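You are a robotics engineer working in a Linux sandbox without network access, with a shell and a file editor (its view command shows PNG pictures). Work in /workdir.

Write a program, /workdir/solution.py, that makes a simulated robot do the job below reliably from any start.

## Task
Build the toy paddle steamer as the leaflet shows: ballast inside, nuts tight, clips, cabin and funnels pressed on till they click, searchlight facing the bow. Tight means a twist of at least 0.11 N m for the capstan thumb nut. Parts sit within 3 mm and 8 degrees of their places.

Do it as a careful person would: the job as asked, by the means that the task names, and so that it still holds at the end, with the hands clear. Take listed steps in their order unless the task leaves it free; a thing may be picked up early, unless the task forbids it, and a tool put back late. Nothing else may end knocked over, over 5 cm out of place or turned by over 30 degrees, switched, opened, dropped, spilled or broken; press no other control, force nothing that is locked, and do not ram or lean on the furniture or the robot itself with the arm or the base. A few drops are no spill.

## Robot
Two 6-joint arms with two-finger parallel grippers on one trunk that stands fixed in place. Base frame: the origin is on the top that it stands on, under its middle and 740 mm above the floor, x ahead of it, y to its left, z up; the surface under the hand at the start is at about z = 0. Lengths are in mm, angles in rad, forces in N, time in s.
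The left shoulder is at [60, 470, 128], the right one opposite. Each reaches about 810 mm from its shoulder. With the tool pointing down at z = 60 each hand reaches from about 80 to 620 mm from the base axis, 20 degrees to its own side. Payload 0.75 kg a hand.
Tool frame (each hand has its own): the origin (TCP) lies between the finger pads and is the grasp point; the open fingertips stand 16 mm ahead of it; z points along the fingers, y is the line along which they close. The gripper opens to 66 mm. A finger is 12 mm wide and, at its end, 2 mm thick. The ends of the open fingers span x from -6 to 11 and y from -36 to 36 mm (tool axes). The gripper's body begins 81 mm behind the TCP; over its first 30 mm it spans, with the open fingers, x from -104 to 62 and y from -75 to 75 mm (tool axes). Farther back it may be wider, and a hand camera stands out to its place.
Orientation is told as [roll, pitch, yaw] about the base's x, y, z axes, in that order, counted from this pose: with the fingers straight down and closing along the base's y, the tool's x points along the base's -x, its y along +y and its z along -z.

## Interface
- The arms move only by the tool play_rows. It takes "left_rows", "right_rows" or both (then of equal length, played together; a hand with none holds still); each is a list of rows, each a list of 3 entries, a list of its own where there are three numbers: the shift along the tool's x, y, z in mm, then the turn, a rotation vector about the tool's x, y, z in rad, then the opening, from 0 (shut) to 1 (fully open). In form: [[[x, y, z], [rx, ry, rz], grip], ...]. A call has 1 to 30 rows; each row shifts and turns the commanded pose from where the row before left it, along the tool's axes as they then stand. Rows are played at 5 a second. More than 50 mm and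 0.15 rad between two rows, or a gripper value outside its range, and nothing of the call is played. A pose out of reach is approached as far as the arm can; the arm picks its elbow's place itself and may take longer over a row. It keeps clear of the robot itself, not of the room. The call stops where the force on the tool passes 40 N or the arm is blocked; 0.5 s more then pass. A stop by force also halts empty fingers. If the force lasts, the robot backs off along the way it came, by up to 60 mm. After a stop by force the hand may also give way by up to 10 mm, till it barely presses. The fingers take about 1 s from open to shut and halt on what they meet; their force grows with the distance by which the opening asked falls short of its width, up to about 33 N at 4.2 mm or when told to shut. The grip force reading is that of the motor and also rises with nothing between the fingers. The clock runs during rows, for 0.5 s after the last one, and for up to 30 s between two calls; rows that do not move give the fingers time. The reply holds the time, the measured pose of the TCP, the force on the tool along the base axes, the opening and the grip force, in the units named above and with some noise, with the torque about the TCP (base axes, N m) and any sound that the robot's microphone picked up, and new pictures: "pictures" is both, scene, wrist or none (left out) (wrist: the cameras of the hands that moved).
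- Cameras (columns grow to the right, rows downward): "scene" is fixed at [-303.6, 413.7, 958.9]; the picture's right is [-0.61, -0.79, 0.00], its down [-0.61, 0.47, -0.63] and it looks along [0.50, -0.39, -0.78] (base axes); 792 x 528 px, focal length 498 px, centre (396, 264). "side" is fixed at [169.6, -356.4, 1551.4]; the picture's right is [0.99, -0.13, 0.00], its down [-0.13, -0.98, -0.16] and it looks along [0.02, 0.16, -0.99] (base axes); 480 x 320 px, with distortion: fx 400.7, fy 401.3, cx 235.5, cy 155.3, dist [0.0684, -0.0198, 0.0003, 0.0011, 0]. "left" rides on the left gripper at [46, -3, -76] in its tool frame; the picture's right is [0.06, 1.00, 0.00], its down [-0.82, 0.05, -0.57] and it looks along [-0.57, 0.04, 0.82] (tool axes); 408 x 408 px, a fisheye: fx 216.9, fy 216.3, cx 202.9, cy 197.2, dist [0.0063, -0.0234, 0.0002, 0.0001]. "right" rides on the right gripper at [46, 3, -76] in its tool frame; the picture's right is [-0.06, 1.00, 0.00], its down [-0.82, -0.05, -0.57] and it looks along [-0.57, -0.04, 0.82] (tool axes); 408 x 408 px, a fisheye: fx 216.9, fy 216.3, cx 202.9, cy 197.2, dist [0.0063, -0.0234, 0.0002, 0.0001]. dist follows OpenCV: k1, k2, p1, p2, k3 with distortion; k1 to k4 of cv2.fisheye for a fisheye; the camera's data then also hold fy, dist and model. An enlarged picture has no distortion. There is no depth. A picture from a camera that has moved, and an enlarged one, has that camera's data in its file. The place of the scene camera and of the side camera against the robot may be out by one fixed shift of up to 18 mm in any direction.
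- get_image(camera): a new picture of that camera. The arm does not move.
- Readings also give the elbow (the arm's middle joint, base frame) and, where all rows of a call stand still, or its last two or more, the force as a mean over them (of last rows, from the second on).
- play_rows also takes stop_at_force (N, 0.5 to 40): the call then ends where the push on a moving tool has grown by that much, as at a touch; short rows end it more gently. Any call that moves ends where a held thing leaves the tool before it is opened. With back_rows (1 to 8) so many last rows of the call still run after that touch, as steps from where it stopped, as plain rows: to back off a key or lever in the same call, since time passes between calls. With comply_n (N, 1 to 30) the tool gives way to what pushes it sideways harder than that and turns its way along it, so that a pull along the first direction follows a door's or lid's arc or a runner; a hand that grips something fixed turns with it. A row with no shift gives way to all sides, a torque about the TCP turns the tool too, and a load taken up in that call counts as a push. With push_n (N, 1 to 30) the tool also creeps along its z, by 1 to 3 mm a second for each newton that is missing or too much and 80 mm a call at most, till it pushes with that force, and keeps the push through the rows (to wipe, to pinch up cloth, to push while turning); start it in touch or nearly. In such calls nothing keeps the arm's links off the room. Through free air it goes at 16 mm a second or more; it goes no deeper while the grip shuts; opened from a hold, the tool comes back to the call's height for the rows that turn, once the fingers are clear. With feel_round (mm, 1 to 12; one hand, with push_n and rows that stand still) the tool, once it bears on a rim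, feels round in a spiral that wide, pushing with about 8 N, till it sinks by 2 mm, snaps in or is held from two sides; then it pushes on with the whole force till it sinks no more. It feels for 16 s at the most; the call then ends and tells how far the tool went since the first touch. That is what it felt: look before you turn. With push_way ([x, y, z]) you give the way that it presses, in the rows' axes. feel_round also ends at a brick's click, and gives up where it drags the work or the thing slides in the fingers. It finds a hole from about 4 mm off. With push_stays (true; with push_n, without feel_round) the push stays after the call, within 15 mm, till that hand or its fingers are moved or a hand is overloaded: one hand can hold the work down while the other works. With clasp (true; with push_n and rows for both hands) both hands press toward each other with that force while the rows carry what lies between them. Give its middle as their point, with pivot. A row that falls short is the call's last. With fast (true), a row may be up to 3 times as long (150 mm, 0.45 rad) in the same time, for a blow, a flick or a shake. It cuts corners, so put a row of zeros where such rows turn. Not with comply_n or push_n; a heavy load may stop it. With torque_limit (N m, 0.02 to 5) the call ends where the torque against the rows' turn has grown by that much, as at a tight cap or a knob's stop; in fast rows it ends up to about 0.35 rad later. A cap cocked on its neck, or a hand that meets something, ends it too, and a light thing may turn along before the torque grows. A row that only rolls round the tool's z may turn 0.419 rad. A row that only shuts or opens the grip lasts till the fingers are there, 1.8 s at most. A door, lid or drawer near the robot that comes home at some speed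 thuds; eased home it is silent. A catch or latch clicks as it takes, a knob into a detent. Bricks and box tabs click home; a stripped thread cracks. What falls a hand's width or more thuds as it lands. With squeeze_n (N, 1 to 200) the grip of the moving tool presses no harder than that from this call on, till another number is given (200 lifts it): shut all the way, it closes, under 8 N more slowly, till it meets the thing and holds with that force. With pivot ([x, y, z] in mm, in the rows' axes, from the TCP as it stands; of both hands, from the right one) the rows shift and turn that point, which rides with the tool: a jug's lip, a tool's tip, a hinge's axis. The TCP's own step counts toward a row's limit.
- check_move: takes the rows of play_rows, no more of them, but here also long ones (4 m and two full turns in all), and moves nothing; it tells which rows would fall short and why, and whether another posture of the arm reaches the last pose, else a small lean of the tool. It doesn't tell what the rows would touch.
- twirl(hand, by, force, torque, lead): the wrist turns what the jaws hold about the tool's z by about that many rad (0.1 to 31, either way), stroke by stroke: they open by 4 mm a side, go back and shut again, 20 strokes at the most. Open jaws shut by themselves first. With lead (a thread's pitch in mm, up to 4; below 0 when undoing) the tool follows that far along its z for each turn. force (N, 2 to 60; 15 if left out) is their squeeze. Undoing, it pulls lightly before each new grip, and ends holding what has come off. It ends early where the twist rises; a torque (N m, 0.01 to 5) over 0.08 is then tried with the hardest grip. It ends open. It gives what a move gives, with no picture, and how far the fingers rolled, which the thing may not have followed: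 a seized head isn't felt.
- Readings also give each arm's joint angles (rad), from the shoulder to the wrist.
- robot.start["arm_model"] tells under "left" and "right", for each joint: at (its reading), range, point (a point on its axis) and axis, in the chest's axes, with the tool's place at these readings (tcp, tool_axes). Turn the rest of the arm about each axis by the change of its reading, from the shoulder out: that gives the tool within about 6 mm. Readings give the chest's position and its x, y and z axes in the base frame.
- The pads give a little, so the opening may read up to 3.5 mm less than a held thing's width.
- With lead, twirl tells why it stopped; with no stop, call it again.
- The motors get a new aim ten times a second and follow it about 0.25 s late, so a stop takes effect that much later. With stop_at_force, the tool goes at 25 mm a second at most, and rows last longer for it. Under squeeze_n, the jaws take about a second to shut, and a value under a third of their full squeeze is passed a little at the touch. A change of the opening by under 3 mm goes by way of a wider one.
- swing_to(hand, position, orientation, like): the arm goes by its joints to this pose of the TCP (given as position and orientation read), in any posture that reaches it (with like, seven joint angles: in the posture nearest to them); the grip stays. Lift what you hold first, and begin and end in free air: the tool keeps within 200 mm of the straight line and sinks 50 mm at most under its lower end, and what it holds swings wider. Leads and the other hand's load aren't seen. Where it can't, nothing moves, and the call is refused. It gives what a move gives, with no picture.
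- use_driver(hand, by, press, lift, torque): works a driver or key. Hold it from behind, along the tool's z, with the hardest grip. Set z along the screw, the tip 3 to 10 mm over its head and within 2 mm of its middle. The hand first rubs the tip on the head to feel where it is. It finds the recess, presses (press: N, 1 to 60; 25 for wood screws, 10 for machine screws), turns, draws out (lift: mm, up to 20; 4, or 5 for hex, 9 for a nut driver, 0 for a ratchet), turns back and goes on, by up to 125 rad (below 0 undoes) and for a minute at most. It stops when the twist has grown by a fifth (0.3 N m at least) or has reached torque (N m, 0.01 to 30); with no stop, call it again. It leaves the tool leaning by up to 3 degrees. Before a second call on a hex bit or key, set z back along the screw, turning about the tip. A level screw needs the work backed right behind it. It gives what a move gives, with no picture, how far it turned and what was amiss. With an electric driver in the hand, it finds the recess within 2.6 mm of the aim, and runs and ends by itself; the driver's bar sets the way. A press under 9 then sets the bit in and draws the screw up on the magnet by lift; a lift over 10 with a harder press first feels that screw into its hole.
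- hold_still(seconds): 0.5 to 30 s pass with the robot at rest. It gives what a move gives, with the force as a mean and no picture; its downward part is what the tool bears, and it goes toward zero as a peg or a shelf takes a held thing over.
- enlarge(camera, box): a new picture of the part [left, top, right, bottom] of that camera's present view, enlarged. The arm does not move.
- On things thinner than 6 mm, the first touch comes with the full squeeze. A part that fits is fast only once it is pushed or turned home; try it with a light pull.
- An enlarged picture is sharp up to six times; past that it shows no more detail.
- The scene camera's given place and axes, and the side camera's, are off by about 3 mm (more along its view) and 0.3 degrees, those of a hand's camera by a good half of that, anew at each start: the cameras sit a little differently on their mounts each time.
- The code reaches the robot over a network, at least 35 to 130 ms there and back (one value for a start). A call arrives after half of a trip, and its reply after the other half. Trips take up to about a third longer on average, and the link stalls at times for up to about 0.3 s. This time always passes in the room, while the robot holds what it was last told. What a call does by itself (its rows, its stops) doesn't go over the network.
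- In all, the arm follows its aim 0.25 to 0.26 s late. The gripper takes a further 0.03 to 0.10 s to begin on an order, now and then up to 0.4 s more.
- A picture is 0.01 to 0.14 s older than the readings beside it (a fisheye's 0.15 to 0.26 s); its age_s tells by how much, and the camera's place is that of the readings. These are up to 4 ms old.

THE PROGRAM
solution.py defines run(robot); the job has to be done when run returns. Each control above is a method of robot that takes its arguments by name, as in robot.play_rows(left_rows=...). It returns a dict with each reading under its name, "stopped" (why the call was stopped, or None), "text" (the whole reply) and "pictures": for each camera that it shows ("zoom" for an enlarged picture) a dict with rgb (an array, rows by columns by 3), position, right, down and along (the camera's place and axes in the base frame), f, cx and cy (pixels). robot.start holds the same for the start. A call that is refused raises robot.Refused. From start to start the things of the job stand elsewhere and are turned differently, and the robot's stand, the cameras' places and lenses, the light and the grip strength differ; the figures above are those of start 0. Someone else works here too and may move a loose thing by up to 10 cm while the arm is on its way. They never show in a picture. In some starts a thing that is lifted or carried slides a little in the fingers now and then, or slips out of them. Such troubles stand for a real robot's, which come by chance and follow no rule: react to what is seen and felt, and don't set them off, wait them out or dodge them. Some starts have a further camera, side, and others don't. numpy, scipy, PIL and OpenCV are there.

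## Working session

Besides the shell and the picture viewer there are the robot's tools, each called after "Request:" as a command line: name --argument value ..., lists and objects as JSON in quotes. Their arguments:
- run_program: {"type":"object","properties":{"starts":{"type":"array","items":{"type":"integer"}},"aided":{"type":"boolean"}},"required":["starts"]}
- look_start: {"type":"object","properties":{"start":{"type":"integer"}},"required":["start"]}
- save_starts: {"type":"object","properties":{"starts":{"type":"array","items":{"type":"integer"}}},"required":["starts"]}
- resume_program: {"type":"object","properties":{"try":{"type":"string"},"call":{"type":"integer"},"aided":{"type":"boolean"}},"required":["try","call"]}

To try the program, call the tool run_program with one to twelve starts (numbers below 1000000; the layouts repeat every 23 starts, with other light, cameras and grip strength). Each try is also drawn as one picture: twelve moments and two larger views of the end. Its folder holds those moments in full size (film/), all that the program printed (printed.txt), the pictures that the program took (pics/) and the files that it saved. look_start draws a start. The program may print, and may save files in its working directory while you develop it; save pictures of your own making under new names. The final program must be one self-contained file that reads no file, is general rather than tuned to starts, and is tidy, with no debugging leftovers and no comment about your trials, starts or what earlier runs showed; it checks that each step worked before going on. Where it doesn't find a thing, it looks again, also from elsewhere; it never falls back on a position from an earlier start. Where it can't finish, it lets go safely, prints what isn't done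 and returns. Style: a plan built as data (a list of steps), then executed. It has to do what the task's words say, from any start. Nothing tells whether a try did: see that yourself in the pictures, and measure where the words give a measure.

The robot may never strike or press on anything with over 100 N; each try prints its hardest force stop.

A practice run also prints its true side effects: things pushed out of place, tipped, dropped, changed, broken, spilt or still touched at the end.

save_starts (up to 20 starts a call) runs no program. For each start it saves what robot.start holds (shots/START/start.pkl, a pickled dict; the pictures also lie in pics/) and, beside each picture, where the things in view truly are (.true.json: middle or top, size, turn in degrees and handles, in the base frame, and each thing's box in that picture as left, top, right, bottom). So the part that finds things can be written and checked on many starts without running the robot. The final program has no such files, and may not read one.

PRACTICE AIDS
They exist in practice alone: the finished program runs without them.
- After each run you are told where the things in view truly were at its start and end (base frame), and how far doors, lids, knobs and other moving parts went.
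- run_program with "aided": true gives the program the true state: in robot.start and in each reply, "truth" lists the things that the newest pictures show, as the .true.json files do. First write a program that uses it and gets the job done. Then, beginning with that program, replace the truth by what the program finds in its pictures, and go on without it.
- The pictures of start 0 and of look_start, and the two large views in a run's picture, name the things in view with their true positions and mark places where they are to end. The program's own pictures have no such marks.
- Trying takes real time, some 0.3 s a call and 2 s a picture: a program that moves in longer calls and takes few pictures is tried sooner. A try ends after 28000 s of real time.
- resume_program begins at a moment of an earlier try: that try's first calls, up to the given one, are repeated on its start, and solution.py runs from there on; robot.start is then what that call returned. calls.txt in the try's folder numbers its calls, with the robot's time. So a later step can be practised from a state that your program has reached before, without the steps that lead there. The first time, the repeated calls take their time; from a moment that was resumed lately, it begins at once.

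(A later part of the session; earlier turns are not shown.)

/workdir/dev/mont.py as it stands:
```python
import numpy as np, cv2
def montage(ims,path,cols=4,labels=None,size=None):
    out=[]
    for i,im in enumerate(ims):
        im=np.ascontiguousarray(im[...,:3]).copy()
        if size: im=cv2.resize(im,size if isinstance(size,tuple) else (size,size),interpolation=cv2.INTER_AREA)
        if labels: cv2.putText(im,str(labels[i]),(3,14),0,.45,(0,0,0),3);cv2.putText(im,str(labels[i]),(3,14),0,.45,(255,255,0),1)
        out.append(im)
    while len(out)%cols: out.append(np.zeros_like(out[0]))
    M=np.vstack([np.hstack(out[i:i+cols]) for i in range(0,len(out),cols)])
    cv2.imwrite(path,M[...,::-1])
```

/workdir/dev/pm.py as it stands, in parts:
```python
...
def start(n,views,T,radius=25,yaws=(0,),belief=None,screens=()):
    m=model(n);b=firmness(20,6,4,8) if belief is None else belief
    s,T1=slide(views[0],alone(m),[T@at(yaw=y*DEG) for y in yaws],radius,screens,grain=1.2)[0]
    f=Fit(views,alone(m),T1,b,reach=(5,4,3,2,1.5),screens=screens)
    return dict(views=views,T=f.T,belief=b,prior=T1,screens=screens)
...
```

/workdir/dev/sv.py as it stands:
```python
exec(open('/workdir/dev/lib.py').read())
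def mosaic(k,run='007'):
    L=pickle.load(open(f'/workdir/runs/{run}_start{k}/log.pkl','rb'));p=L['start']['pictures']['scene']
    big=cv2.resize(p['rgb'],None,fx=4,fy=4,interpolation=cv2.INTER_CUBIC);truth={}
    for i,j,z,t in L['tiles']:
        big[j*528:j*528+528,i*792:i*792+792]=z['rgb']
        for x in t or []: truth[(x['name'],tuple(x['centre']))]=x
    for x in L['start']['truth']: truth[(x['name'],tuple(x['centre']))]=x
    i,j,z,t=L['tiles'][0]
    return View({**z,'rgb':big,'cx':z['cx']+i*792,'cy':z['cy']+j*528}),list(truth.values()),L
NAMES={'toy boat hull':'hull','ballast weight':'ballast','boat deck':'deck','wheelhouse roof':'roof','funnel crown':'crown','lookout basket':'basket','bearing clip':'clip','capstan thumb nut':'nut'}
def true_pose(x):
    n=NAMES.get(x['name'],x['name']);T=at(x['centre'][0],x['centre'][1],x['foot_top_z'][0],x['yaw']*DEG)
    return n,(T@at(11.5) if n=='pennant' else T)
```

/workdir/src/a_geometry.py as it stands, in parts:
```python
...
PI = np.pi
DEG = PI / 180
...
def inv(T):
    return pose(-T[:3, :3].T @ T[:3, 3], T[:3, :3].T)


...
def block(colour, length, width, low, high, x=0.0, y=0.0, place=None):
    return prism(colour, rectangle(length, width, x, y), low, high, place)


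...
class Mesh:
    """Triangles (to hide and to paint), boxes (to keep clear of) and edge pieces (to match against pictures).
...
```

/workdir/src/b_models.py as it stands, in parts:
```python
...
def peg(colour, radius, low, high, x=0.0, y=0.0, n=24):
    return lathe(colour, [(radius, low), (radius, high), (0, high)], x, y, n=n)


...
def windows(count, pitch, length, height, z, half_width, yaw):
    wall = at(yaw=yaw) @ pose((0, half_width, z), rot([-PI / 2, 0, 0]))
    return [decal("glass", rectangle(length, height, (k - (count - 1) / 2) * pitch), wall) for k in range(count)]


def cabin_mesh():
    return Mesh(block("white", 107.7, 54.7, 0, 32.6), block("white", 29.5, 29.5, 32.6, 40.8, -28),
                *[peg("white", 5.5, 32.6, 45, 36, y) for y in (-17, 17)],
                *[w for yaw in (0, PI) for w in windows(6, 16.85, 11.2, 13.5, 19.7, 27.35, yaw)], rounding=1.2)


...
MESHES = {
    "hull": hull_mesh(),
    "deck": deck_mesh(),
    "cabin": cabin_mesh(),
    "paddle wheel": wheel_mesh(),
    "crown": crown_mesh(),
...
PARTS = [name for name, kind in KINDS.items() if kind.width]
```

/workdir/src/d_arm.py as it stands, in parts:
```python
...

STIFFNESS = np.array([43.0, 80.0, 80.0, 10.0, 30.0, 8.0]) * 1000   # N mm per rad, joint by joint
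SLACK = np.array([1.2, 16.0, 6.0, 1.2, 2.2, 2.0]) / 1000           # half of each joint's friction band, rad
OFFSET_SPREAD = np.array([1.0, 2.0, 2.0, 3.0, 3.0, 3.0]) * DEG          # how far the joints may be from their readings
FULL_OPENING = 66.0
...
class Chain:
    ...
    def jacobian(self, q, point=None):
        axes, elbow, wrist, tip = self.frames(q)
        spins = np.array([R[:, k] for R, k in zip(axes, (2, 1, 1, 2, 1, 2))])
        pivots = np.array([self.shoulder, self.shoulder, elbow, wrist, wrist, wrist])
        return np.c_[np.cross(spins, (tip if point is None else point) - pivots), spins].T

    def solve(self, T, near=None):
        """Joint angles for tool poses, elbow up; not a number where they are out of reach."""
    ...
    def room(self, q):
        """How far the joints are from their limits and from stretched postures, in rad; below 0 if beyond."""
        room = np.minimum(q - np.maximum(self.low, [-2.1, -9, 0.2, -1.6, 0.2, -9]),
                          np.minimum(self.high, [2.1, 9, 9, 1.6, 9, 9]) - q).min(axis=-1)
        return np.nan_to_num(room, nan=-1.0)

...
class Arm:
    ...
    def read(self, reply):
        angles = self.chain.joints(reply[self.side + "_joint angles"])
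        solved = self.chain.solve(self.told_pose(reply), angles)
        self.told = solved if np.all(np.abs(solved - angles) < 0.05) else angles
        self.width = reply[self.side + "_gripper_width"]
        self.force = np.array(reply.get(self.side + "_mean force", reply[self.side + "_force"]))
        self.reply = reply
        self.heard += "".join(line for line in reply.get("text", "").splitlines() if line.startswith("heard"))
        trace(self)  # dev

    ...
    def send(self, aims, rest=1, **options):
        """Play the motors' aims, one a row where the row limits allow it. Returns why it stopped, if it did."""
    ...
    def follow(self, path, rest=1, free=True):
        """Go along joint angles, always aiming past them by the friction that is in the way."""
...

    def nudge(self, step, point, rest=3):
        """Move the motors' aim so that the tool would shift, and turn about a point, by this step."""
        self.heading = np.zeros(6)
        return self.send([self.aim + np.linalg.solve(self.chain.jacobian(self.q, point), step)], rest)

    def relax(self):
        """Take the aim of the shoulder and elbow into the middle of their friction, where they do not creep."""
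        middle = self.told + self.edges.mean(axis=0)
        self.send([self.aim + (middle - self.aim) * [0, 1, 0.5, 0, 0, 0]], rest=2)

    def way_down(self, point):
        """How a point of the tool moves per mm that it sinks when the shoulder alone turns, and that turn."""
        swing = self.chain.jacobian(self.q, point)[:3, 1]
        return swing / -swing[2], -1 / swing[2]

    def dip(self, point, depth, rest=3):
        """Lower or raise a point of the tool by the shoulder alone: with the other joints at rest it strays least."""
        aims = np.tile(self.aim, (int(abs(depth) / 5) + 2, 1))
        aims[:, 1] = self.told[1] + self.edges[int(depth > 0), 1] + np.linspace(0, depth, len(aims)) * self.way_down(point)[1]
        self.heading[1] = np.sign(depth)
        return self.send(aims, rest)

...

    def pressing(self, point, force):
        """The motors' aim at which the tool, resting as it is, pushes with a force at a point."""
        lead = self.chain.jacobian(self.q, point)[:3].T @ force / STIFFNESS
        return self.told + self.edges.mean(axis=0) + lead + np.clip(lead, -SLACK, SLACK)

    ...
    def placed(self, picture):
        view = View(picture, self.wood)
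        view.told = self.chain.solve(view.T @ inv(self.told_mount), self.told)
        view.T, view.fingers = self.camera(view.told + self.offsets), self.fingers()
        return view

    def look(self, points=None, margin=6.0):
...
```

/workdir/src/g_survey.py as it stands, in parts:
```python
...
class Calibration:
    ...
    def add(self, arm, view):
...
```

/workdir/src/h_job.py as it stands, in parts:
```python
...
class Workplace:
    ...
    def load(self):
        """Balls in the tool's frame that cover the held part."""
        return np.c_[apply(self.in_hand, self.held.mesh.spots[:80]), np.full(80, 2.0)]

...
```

```bash
cd /workdir; cat > /tmp/d.py <<'E'
exec(open('/workdir/dev/lib.py').read())
import json,glob
S={}
for f in glob.glob('/workdir/shots/*/pics/*.true.json'):
    for t in json.load(open(f)): S.setdefault(t['name'],set()).add(tuple(t['size'])) if t.get('tilt',0)==0 else None
print({k:list(v)[:2] for k,v in S.items()})
print({k:np.ptp(m.points,axis=0).round(1).tolist() for k,m in MESHES.items() if k in PARTS})
E
python3 /tmp/d.py; cat dev/bundle.py dev/f1.py; cat dev/lib.py | head -40; sed -n 1,75p src/a_geometry.py
```

```text
def bundle(make,p,groups,sig=2.,iters=(2,1.5,1,1,.7,.7,.6),count=500,show=True):
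    """make(**p)->Mesh or tuple of meshes; groups: dict(T,belief,prior?,items=[(view,local,screens,meshindex)])"""
    names=list(p);p=dict(p);p0=np.array([p[k] for k in names],float);K=len(names);N=K+6*len(groups)
    tup=lambda m:m if isinstance(m,tuple) else (m,)
    for g in groups: g.setdefault('prior',g['T'].copy())
    for width in iters:
        M=tup(make(**p));Ms=[tup(make(**{**p,k:p[k]+1e-3})) for k in names];parts=[]
        for gi,g in enumerate(groups):
            for v,local,screens,mi in g['items']:
                m=M[mi];T=g['T']@local;o=Outline(v,[(m,T)],screens,count)
                if len(o.points)<8: continue
                Jp=motion_rows(v,o,g['T'][:3,3]);src=m.source[o.piece];t=(m.begin[o.piece]+m.share[o.piece]*o.part)[:,None]
                pt=lambda q:q.ends[0][src]*(1-t)+q.ends[1][src]*t
                Jm=np.stack([np.sum(((pt(q[mi])-pt(m))/1e-3)@T[:3,:3].T*Jp[:,:3],1) if k!='rho' else np.sum(o.dent*Jp[:,:3],1) for k,q in zip(names,Ms)],1)
                sc=v.scale(o.points[np.argmin(norm(o.points-v.T[:3,3]))]);px=int(np.clip(np.ceil(width*sc),3,30))
                parts.append((np.c_[Jm,Jp],np.r_[np.arange(K),K+6*gi+np.arange(6)],*o.contrasts(v,px),px,np.hypot(.35,.15*sc),min(o.spacing/12,1),gi))
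        B=np.zeros((N,N));B[:K,:K]=np.eye(K)/np.array(sig)**2;away=np.zeros(N);away[:K]=p0-[p[k] for k in names]
        for gi,g in enumerate(groups): s=slice(K+6*gi,K+6*gi+6);B[s,s]=g['belief'];away[s]=gap(g['T'],g['prior'])
        step=np.zeros(N)
        for share in (.5,.4,.3,.25,.2):
            H=B.copy();gr=B@away
            for J,idx,off,st,px,noise,worth,gi in parts:
                aim,w=pull(off,st,J@step[idx],max(share*px,2*noise));groups[gi]['support']=w.mean()/.8;w=w*worth/noise**2
                H[np.ix_(idx,idx)]+=J.T@(J*w[:,None]);gr[idx]+=J.T@(w*aim)
            step=np.linalg.solve(H,gr)
        for k,d in zip(names,step): p[k]+=d
        for gi,g in enumerate(groups): g['T']=nudged(g['T'],step[K+6*gi:K+6*gi+6])
    sd=np.sqrt(np.diag(np.linalg.inv(H)))
    if show: print(' '.join(f'{k}={p[k]:.2f}({s:.2f})' for k,s in zip(names,sd)),'| support',np.percentile([g.get('support',0) for g in groups],[10,50,90]),len(groups))
    return p
exec(open('/workdir/dev/sv.py').read());exec(open('/workdir/dev/bundle.py').read())
def tip(side,pts):
    c=np.array(pts)[::side]*[1,side,1]
    m=Mesh(loft("black",(c[:,:2],c[:,2]),(np.tile(c[:,:2].mean(0),(len(c),1)),c[:,2].mean())));m.sharp&=m.source<3
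    return m
def make(ax,ay,bx,by,cx,cy,dx,dy,z):
    P=[(ax,ay,-20),(bx,by,z),(cx,cy,z),(dx,dy,-20)];return tip(1,P),tip(-1,P)
G=[]
for k in range(10):
    L=pickle.load(open(f'runs/007_start{k}/log.pkl','rb'));F=L['fingers']
    for o in (0,5):
        it=[]
        for s,w,T,M,p in (F[o],F[o+2]):
            v=View(p);v.T=M;w=66 if w>60 else w
            it+=[(v,inv(M)@at(y=sg*w/2),(),i) for i,sg in enumerate((1,-1))]
        G.append(dict(T=M.copy(),belief=firmness(1.2,1.2,.15,.15),items=it))
p=bundle(make,dict(ax=16,ay=15,bx=9,by=.3,cx=-.5,cy=0,dx=-13,dy=1,z=16),G,sig=5,iters=(5,4,3,2,2,1.5,1,1,.7,.7))
d=np.array([gap(g['prior'],g['T']) for g in G]);print(d[:,:3].T,d[:,3:].std(0)/DEG)
ims=[]
for g in G[:4]:
    for j in(0,2):
        v=g['items'][j][0];ims.append(draw(v,[(make(**p)[i],g['T']@g['items'][j+i][1]) for i in(0,1)]))
montage(ims[:4],'/tmp/a.png',4,size=400)
import sys,pickle,json,glob,os
sys.path.insert(0,'/workdir/dev')
for _f in sorted(glob.glob('/workdir/src/*.py')): exec(compile(open(_f).read(),_f,'exec'))
from mont import montage
log=trace=lambda *a,**k:None
np.set_printoptions(precision=2,suppress=True,linewidth=170)
def loadpic(path):
    d=json.load(open(path.replace('.png','.json')));d['rgb']=cv2.imread(path)[...,::-1].copy();return View(d)
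def draw(view,bodies,screens=(),k=1,im=None,col=(0,255,0),count=900):
    if im is None: im=cv2.resize(np.ascontiguousarray(view.rgb),None,fx=k,fy=k,interpolation=cv2.INTER_CUBIC)
    o=Outline(view,bodies,screens,count)
    for u,v in (o.pixels+.5)*k-.5:
        u=int(round(u));v=int(round(v))
        if 0<=v<im.shape[0] and 0<=u<im.shape[1]: im[v,u]=col
    return im
def ortho(view,T,x0,x1,y0,y1,z,res=.25,grid=10):
    X,Y=np.meshgrid(np.arange(x0,x1,res),np.arange(y1,y0,-res))
    uv=view.project(apply(T,np.stack([X,Y,np.full_like(X,z)],-1))).astype(np.float32)
    im=cv2.remap(np.ascontiguousarray(view.rgb),uv[...,0],uv[...,1],cv2.INTER_CUBIC)
    if grid:
        for x in range(int(np.ceil(x0/grid))*grid,int(x1),grid):
            for y in range(int(np.ceil((y0+1)/grid))*grid,int(y1),grid):
                cv2.circle(im,(int((x-x0)/res),int((y1-y)/res)),1 if (x%50 or y%50) else 3,(255,255,255),-1)
    return im
"""Builds the toy paddle steamer with two arms, steered by model-based vision."""
import collections
import copy
import itertools

import cv2
import numpy as np
from scipy.optimize import least_squares
from scipy.spatial.transform import Rotation

PI = np.pi
DEG = PI / 180
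UP = np.array([0.0, 0.0, 1.0])
DOWNWARD = np.diag([-1.0, 1.0, -1.0])


# ---------------------------------------------------------------- poses (4 x 4, mm)

def pose(position=(0, 0, 0), axes=None):
    T = np.eye(4)
    T[:3, 3] = position
    if axes is not None:
        T[:3, :3] = axes
    return T


def rot(vector):
    return Rotation.from_rotvec(vector).as_matrix()


def rotvec(axes):
    return Rotation.from_matrix(axes[:3, :3]).as_rotvec()


def at(x=0.0, y=0.0, z=0.0, yaw=0.0):
    return pose((x, y, z), rot([0, 0, yaw]))


def inv(T):
    return pose(-T[:3, :3].T @ T[:3, 3], T[:3, :3].T)


def apply(T, points):
    return np.asarray(points, float) @ T[:3, :3].T + T[:3, 3]


def yaw_of(T):
    return np.arctan2(T[1, 0] - T[0, 1], T[0, 0] + T[1, 1])


def tilt_of(T):
    return np.arccos(np.clip(T[2, 2], -1, 1))


def wrap(angle, period=2 * PI):
    return (angle + period / 2) % period - period / 2


def norm(v):
    return np.linalg.norm(v, axis=-1)


def unit(v):
    return v / (norm(v)[..., None] + 1e-12)


def nudged(T, step):
    """T shifted and turned about its own origin, along the outer frame's axes."""
    return pose(T[:3, 3] + step[:3], rot(step[3:]) @ T[:3, :3])


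def gap(A, B):
    """The step that takes pose A to pose B."""
    return np.r_[B[:3, 3] - A[:3, 3], rotvec(B[:3, :3] @ A[:3, :3].T)]
Traceback (most recent call last):
  File "/tmp/d.py", line 5, in <module>
    for t in json.load(open(f)): S.setdefault(t['name'],set()).add(tuple(t['size'])) if t.get('tilt',0)==0 else None
                                                                                        ^^^^^
AttributeError: 'str' object has no attribute 'get'
```

```bash
cd /workdir; sed -i "s/for t in json.load(open(f)):/for t in (lambda d:d if isinstance(d,list) else d['things'])(json.load(open(f))):/" /tmp/d.py; python3 /tmp/d.py; grep -n "seat \|locate " runs/014_start5/log.txt | sed -e 's/^[0-9]*:#\([0-9]*\) t[0-9]* c[0-9]* /\1 /; s/name=//' | grep seat | cut -c1-120
```

```text
{'toy boat hull': [(340.0, 110.0, 58.0)], 'ballast weight': [(80.0, 30.0, 16.0)], 'paddle wheel': [(58.0, 108.0, 58.0)], 'boat deck': [(254.0, 104.0, 22.0)], 'life ring': [(28.0, 28.0, 8.0)], 'wheelhouse': [(36.0, 36.0, 28.0)], 'wheelhouse roof': [(44.0, 44.0, 21.0)], 'searchlight': [(21.0, 21.0, 31.0)], 'funnel crown': [(25.0, 25.0, 13.0)], 'mast': [(12.0, 12.0, 104.0)], 'lookout basket': [(26.0, 26.0, 14.0)], 'pennant': [(36.0, 12.0, 18.0)], 'bearing clip': [(28.0, 16.0, 16.0)], 'capstan thumb nut': [(24.0, 24.0, 27.0)]}
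{'deck': [254.0, 104.4, 21.0], 'cabin': [107.7, 54.7, 45.0], 'paddle wheel': [58.0, 108.0, 58.0], 'crown': [25.6, 25.6, 13.0], 'searchlight': [20.7, 20.6, 30.4], 'ballast': [80.0, 30.0, 16.0], 'clip': [28.0, 16.0, 16.0], 'life ring': [27.7, 27.7, 7.6], 'nut': [24.0, 24.0, 27.0], 'funnel': [17.4, 17.4, 74.0], 'wheelhouse': [36.0, 36.0, 28.0], 'roof': [44.0, 44.0, 21.0], 'mast': [12.0, 12.0, 104.0], 'basket': [26.0, 26.0, 14.0], 'pennant': [35.0, 12.0, 17.6]}
38 seat paddle wheel support=0.83 seen=114 miss=[-0.31,-0.15,-2.91,-0.27,-2.41,0.1]
52 seat ballast support=0.96 seen=350 miss=[-1.22,-0.46,-1.62,0.43,3.33,-0.16]
66 seat clip support=0.97 seen=209 miss=[0.13,0.23,-1.14,-4.42,-0.14,-0.26]
80 seat clip support=0.96 seen=195 miss=[-0.04,0.45,-1.05,-4.26,-0.14,0.27]
94 seat deck support=0.83 seen=303 miss=[-0.38,0.25,-0.4,0.24,-0.27,0.14]
108 seat life ring support=1.02 seen=303 miss=[-0.28,-0.58,1.72,0.31,0.48,0.4]
122 seat life ring support=1.01 seen=309 miss=[-0.14,-0.14,2.31,1.06,-0.04,1.36]
137 seat nut support=0.89 seen=251 miss=[-1.41,-0.52,9.26,-1.72,11.79,0.82]
159 seat nut support=0.46 seen=235 miss=[-6.66,-2.96,-3.14,-1.9,22.56,-0.43]
175 seat cabin support=0.88 seen=350 miss=[-0.1,0.2,0.47,0.78,0.46,0.31]
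189 seat funnel support=0.97 seen=313 miss=[-0.78,-0.74,6.58,0.13,-0.77,-0.74]
203 seat funnel support=0.95 seen=311 miss=[-0.67,-0.31,6.01,-0.07,-0.95,-2.09]
219 seat wheelhouse support=0.78 seen=301 miss=[0.82,0.41,1.44,0.72,2.2,0.95]
233 seat crown support=0.96 seen=270 miss=[-0.54,-0.04,2.6,-0.98,0.39,-0.45]
247 seat crown support=0.98 seen=267 miss=[-1.12,1.08,2.93,-0.38,0.59,0.18]
261 seat roof support=0.95 seen=235 miss=[0.47,0.42,0.78,0.47,0.09,0.04]
277 seat mast support=1.0 seen=249 miss=[1.25,-0.36,-2.78,0.09,-0.83,-0.88]
295 seat searchlight support=0.96 seen=231 miss=[-0.76,-0.09,6.17,-0.32,0.17,-0.25]
309 seat basket support=0.99 seen=309 miss=[-0.58,0.84,-0.7,-0.54,-0.25,0.52]
323 seat pennant support=0.97 seen=298 miss=[-1.59,-0.43,2.74,0.44,-1.65,0.04]
```

```bash
cd /workdir; tar czf bak/src_020.tgz src dev; python3 - <<'E'
def edit(p,*pairs):
    s=open(p).read()
    for a,b in pairs:
        if isinstance(a,tuple):
            i=s.index(a[0]);j=s.index(a[1],i) if a[1] else len(s);s=s[:i]+b+s[j:]
        else:
            assert s.count(a)==1,(p,a,s.count(a));s=s.replace(a,b)
    open(p,'w').write(s)
open('dev/ed.py','w').write('''def edit(p,*pairs):
    p='/workdir/'+p;s=open(p).read()
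    for a,b in pairs:
        if isinstance(a,tuple):
            i=s.index(a[0]);j=s.index(a[1],i) if a[1] else len(s);s=s[:i]+b+s[j:]
        else:
            assert s.count(a)==1,(p,a,s.count(a));s=s.replace(a,b)
    open(p,'w').write(s)
''')
edit('src/d_arm.py',
("STIFFNESS = np.array([43.0, 80.0, 80.0, 10.0, 30.0, 8.0]) * 1000   # N mm per rad, joint by joint\nSLACK = np.array([1.2, 16.0, 6.0, 1.2, 2.2, 2.0]) / 1000           # half of each joint's friction band, rad\nOFFSET_SPREAD = np.array([1.0, 2.0, 2.0, 3.0, 3.0, 3.0]) * DEG          # how far",
 "STIFFNESS = np.array([160.0, 200.0, 400.0, 58.0, 145.0, 14.0]) * 1000   # N mm per rad, joint by joint\nSLACK = np.array([1.8, 16.0, 6.0, 1.5, 2.2, 2.0]) / 1000                # half of each joint's friction band, rad\nOFFSET_SPREAD = np.array([1.0, 2.0, 2.0, 3.0, 3.0, 3.0]) * DEG          # how far"),
("[-2.1, -9, 0.2, -1.6, 0.2, -9]","[-2.1, -9, 0.3, -1.6, 0.2, -9]"),
(("    def nudge(","    def relax("),'''    def wrist_turn(self, point, step):
        """The turns of the wrist's joints that shift a point of the tool in x and y and turn the tool about z."""
        return np.r_[0, 0, 0, np.linalg.solve(self.chain.jacobian(self.q, point)[[0, 1, 5], 3:], step)]

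    def nudge(self, point, step):
        """A fine correction by the wrist alone, whose joints have the least friction."""
        return self.follow([self.q + self.wrist_turn(point, step)], rest=3)

'''),
(("    def dip(","    def pressing("),'''    def dip(self, point, depth, straight_after=np.inf, rest=3):
        """Lower or raise a point of the tool by the shoulder alone: with the other joints at rest it strays least.

        Past a given depth the wrist makes up for the shoulder's arc.
        """
        way, turn = self.way_down(point)
        sunk = np.linspace(0, depth, int(abs(depth) / 4) + 2)
        aims = self.aim + np.maximum(sunk - straight_after, 0)[:, None] * self.wrist_turn(point, [-way[0], -way[1], 0])
        aims[:, 1] = self.told[1] + self.edges[int(depth > 0), 1] + sunk * turn
        self.heading[1] = np.sign(depth)
        return self.send(aims, rest)

    def wiggle(self, point, angle):
        """Turn to and fro about the upright through a point, so that a part bearing on a rim can slide in."""
        turn = self.wrist_turn(point, [0, 0, angle])
        self.heading = np.zeros(6)
        return self.send([self.aim + share * turn for share in (0.5, 1, 1, 0, -1, -1, 0, 0.6, 0, -0.3, 0)], rest=3)

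'''),
('''        view.told = self.chain.solve(view.T @ inv(self.told_mount), self.told)
''','''        view.told = self.chain.solve(view.T @ inv(self.told_mount), self.told)
        if not np.all(np.abs(view.told - self.told) < 0.05):
            view.told = self.told
'''),
('''        self.reply = reply
''','''        self.twist, self.reply = reply[self.side + "_wrist_torque"][2], reply
'''),
)
edit('src/b_models.py',
('''Mesh(block("white", 107.7, 54.7, 0, 32.6), block("white", 29.5, 29.5, 32.6, 40.8, -28),
                *[peg("white", 5.5, 32.6, 45, 36, y) for y in (-17, 17)],
                *[w for yaw in (0, PI) for w in windows(6, 16.85, 11.2, 13.5, 19.7, 27.35, yaw)], rounding=1.2)''',
'''Mesh(block("white", 107.7, 54.7, 0, 34), block("white", 29.5, 29.5, 34, 42, -28),
                *[peg("white", 5.5, 34, 46, 36, y) for y in (-17, 17)],
                *[w for yaw in (0, PI) for w in windows(6, 16.85, 11.2, 13.5, 20.5, 27.35, yaw)], rounding=1.2)'''))
E
cat dev/p1.py; python3 - <<'E'
import pickle
s=pickle.load(open('/workdir/shots/5/start.pkl','rb'));print([k for k in s]);print(s['left_wrist_torque'])
E
```

```text
# offline planner check on saved layouts, using the mosaic detections
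exec(open('/workdir/dev/sv.py').read())
import types,time
def log(tag,**kw):
    if tag=='plan': OUT.append(f"{kw['name'][:5]}:{kw['side'][0]}{kw['cost']:.0f}"+(f"/{kw['lean']:.0f}" if kw['lean'] else '')+('>' if kw['relay'] is not None else ''))
for k in map(int,sys.argv[1:]):
    OUT=[];S=pickle.load(open(f'shots/{k}/start.pkl','rb'));job=Builder(types.SimpleNamespace(start=S));B=job.bench;seen={}
    for f in glob.glob(f'shots/{k}/pics/*.true.json'):
        for x in json.load(open(f))['things']: seen[(x['name'],tuple(x['centre']))]=x
    B.things=[Thing(*true_pose(x)) for x in seen.values()];job.hull=B.named('hull')[0];job.hull.place=at();job.fitted['hull']=job.hull
    sc=View(S['pictures']['scene']);sc.balance()
    for name,m in (("leaflet",(600,0)),("hull tray",(330,330)),("fittings tray",(330,-370))): B.things+=hunt(sc,name,B.things,region=(np.array(m),200))[:1]
    for t in B.things: t.score=1
    tr=B.named('fittings tray')[0];B.walls=tr.T[:2,3]+ALCOVE;B.things+=[Thing('funnel',tr.T@at(35,y,4)) for y in(96,32)];B.bare[:]=True
    rng=np.random.default_rng(k)
    for name in PARTS:
        while len(B.named(name))<KINDS[name].count:
            p=np.array([rng.uniform(50,560),rng.uniform(-600,600),0])
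            if B.side_room(p[None])[0]>MESHES[name].radius+15 and (name!='cabin' or p[1]<0): B.things.append(Thing(name,at(p[0],p[1],floor_level(p,B.things),rng.uniform(-3,3))))
    t0=time.time()
    for step in PLAN:
        for _ in range(3):
            try: thing,arm,g,relay=job.plan(step,[t for t in B.loose() if t.name==step.name])
            except Trouble as e: OUT.append('FAIL');thing=[t for t in B.loose() if t.name==step.name][0];break
            if relay is None: break
            thing.T=relay
        thing.place=job.fitted[step.on].place@step.seat;thing.T=job.hull.T@thing.place;job.fitted[step.label]=thing
    print(k,job.hull.T[:2,3],round(yaw_of(job.hull.T)/DEG),f'{time.time()-t0:.0f}s',' '.join(OUT))
['stopped', 'text', 'time_s', 'left_position', 'left_orientation', 'left_force', 'left_wrist_torque', 'left_gripper_width', 'left_grasp_force', 'left_joint angles', 'left_elbow', 'right_position', 'right_orientation', 'right_force', 'right_wrist_torque', 'right_gripper_width', 'right_grasp_force', 'right_joint angles', 'right_elbow', 'chest position', 'chest axes', 'pictures', 'arm_model']
[0.01, -0.02, -0.01]
```

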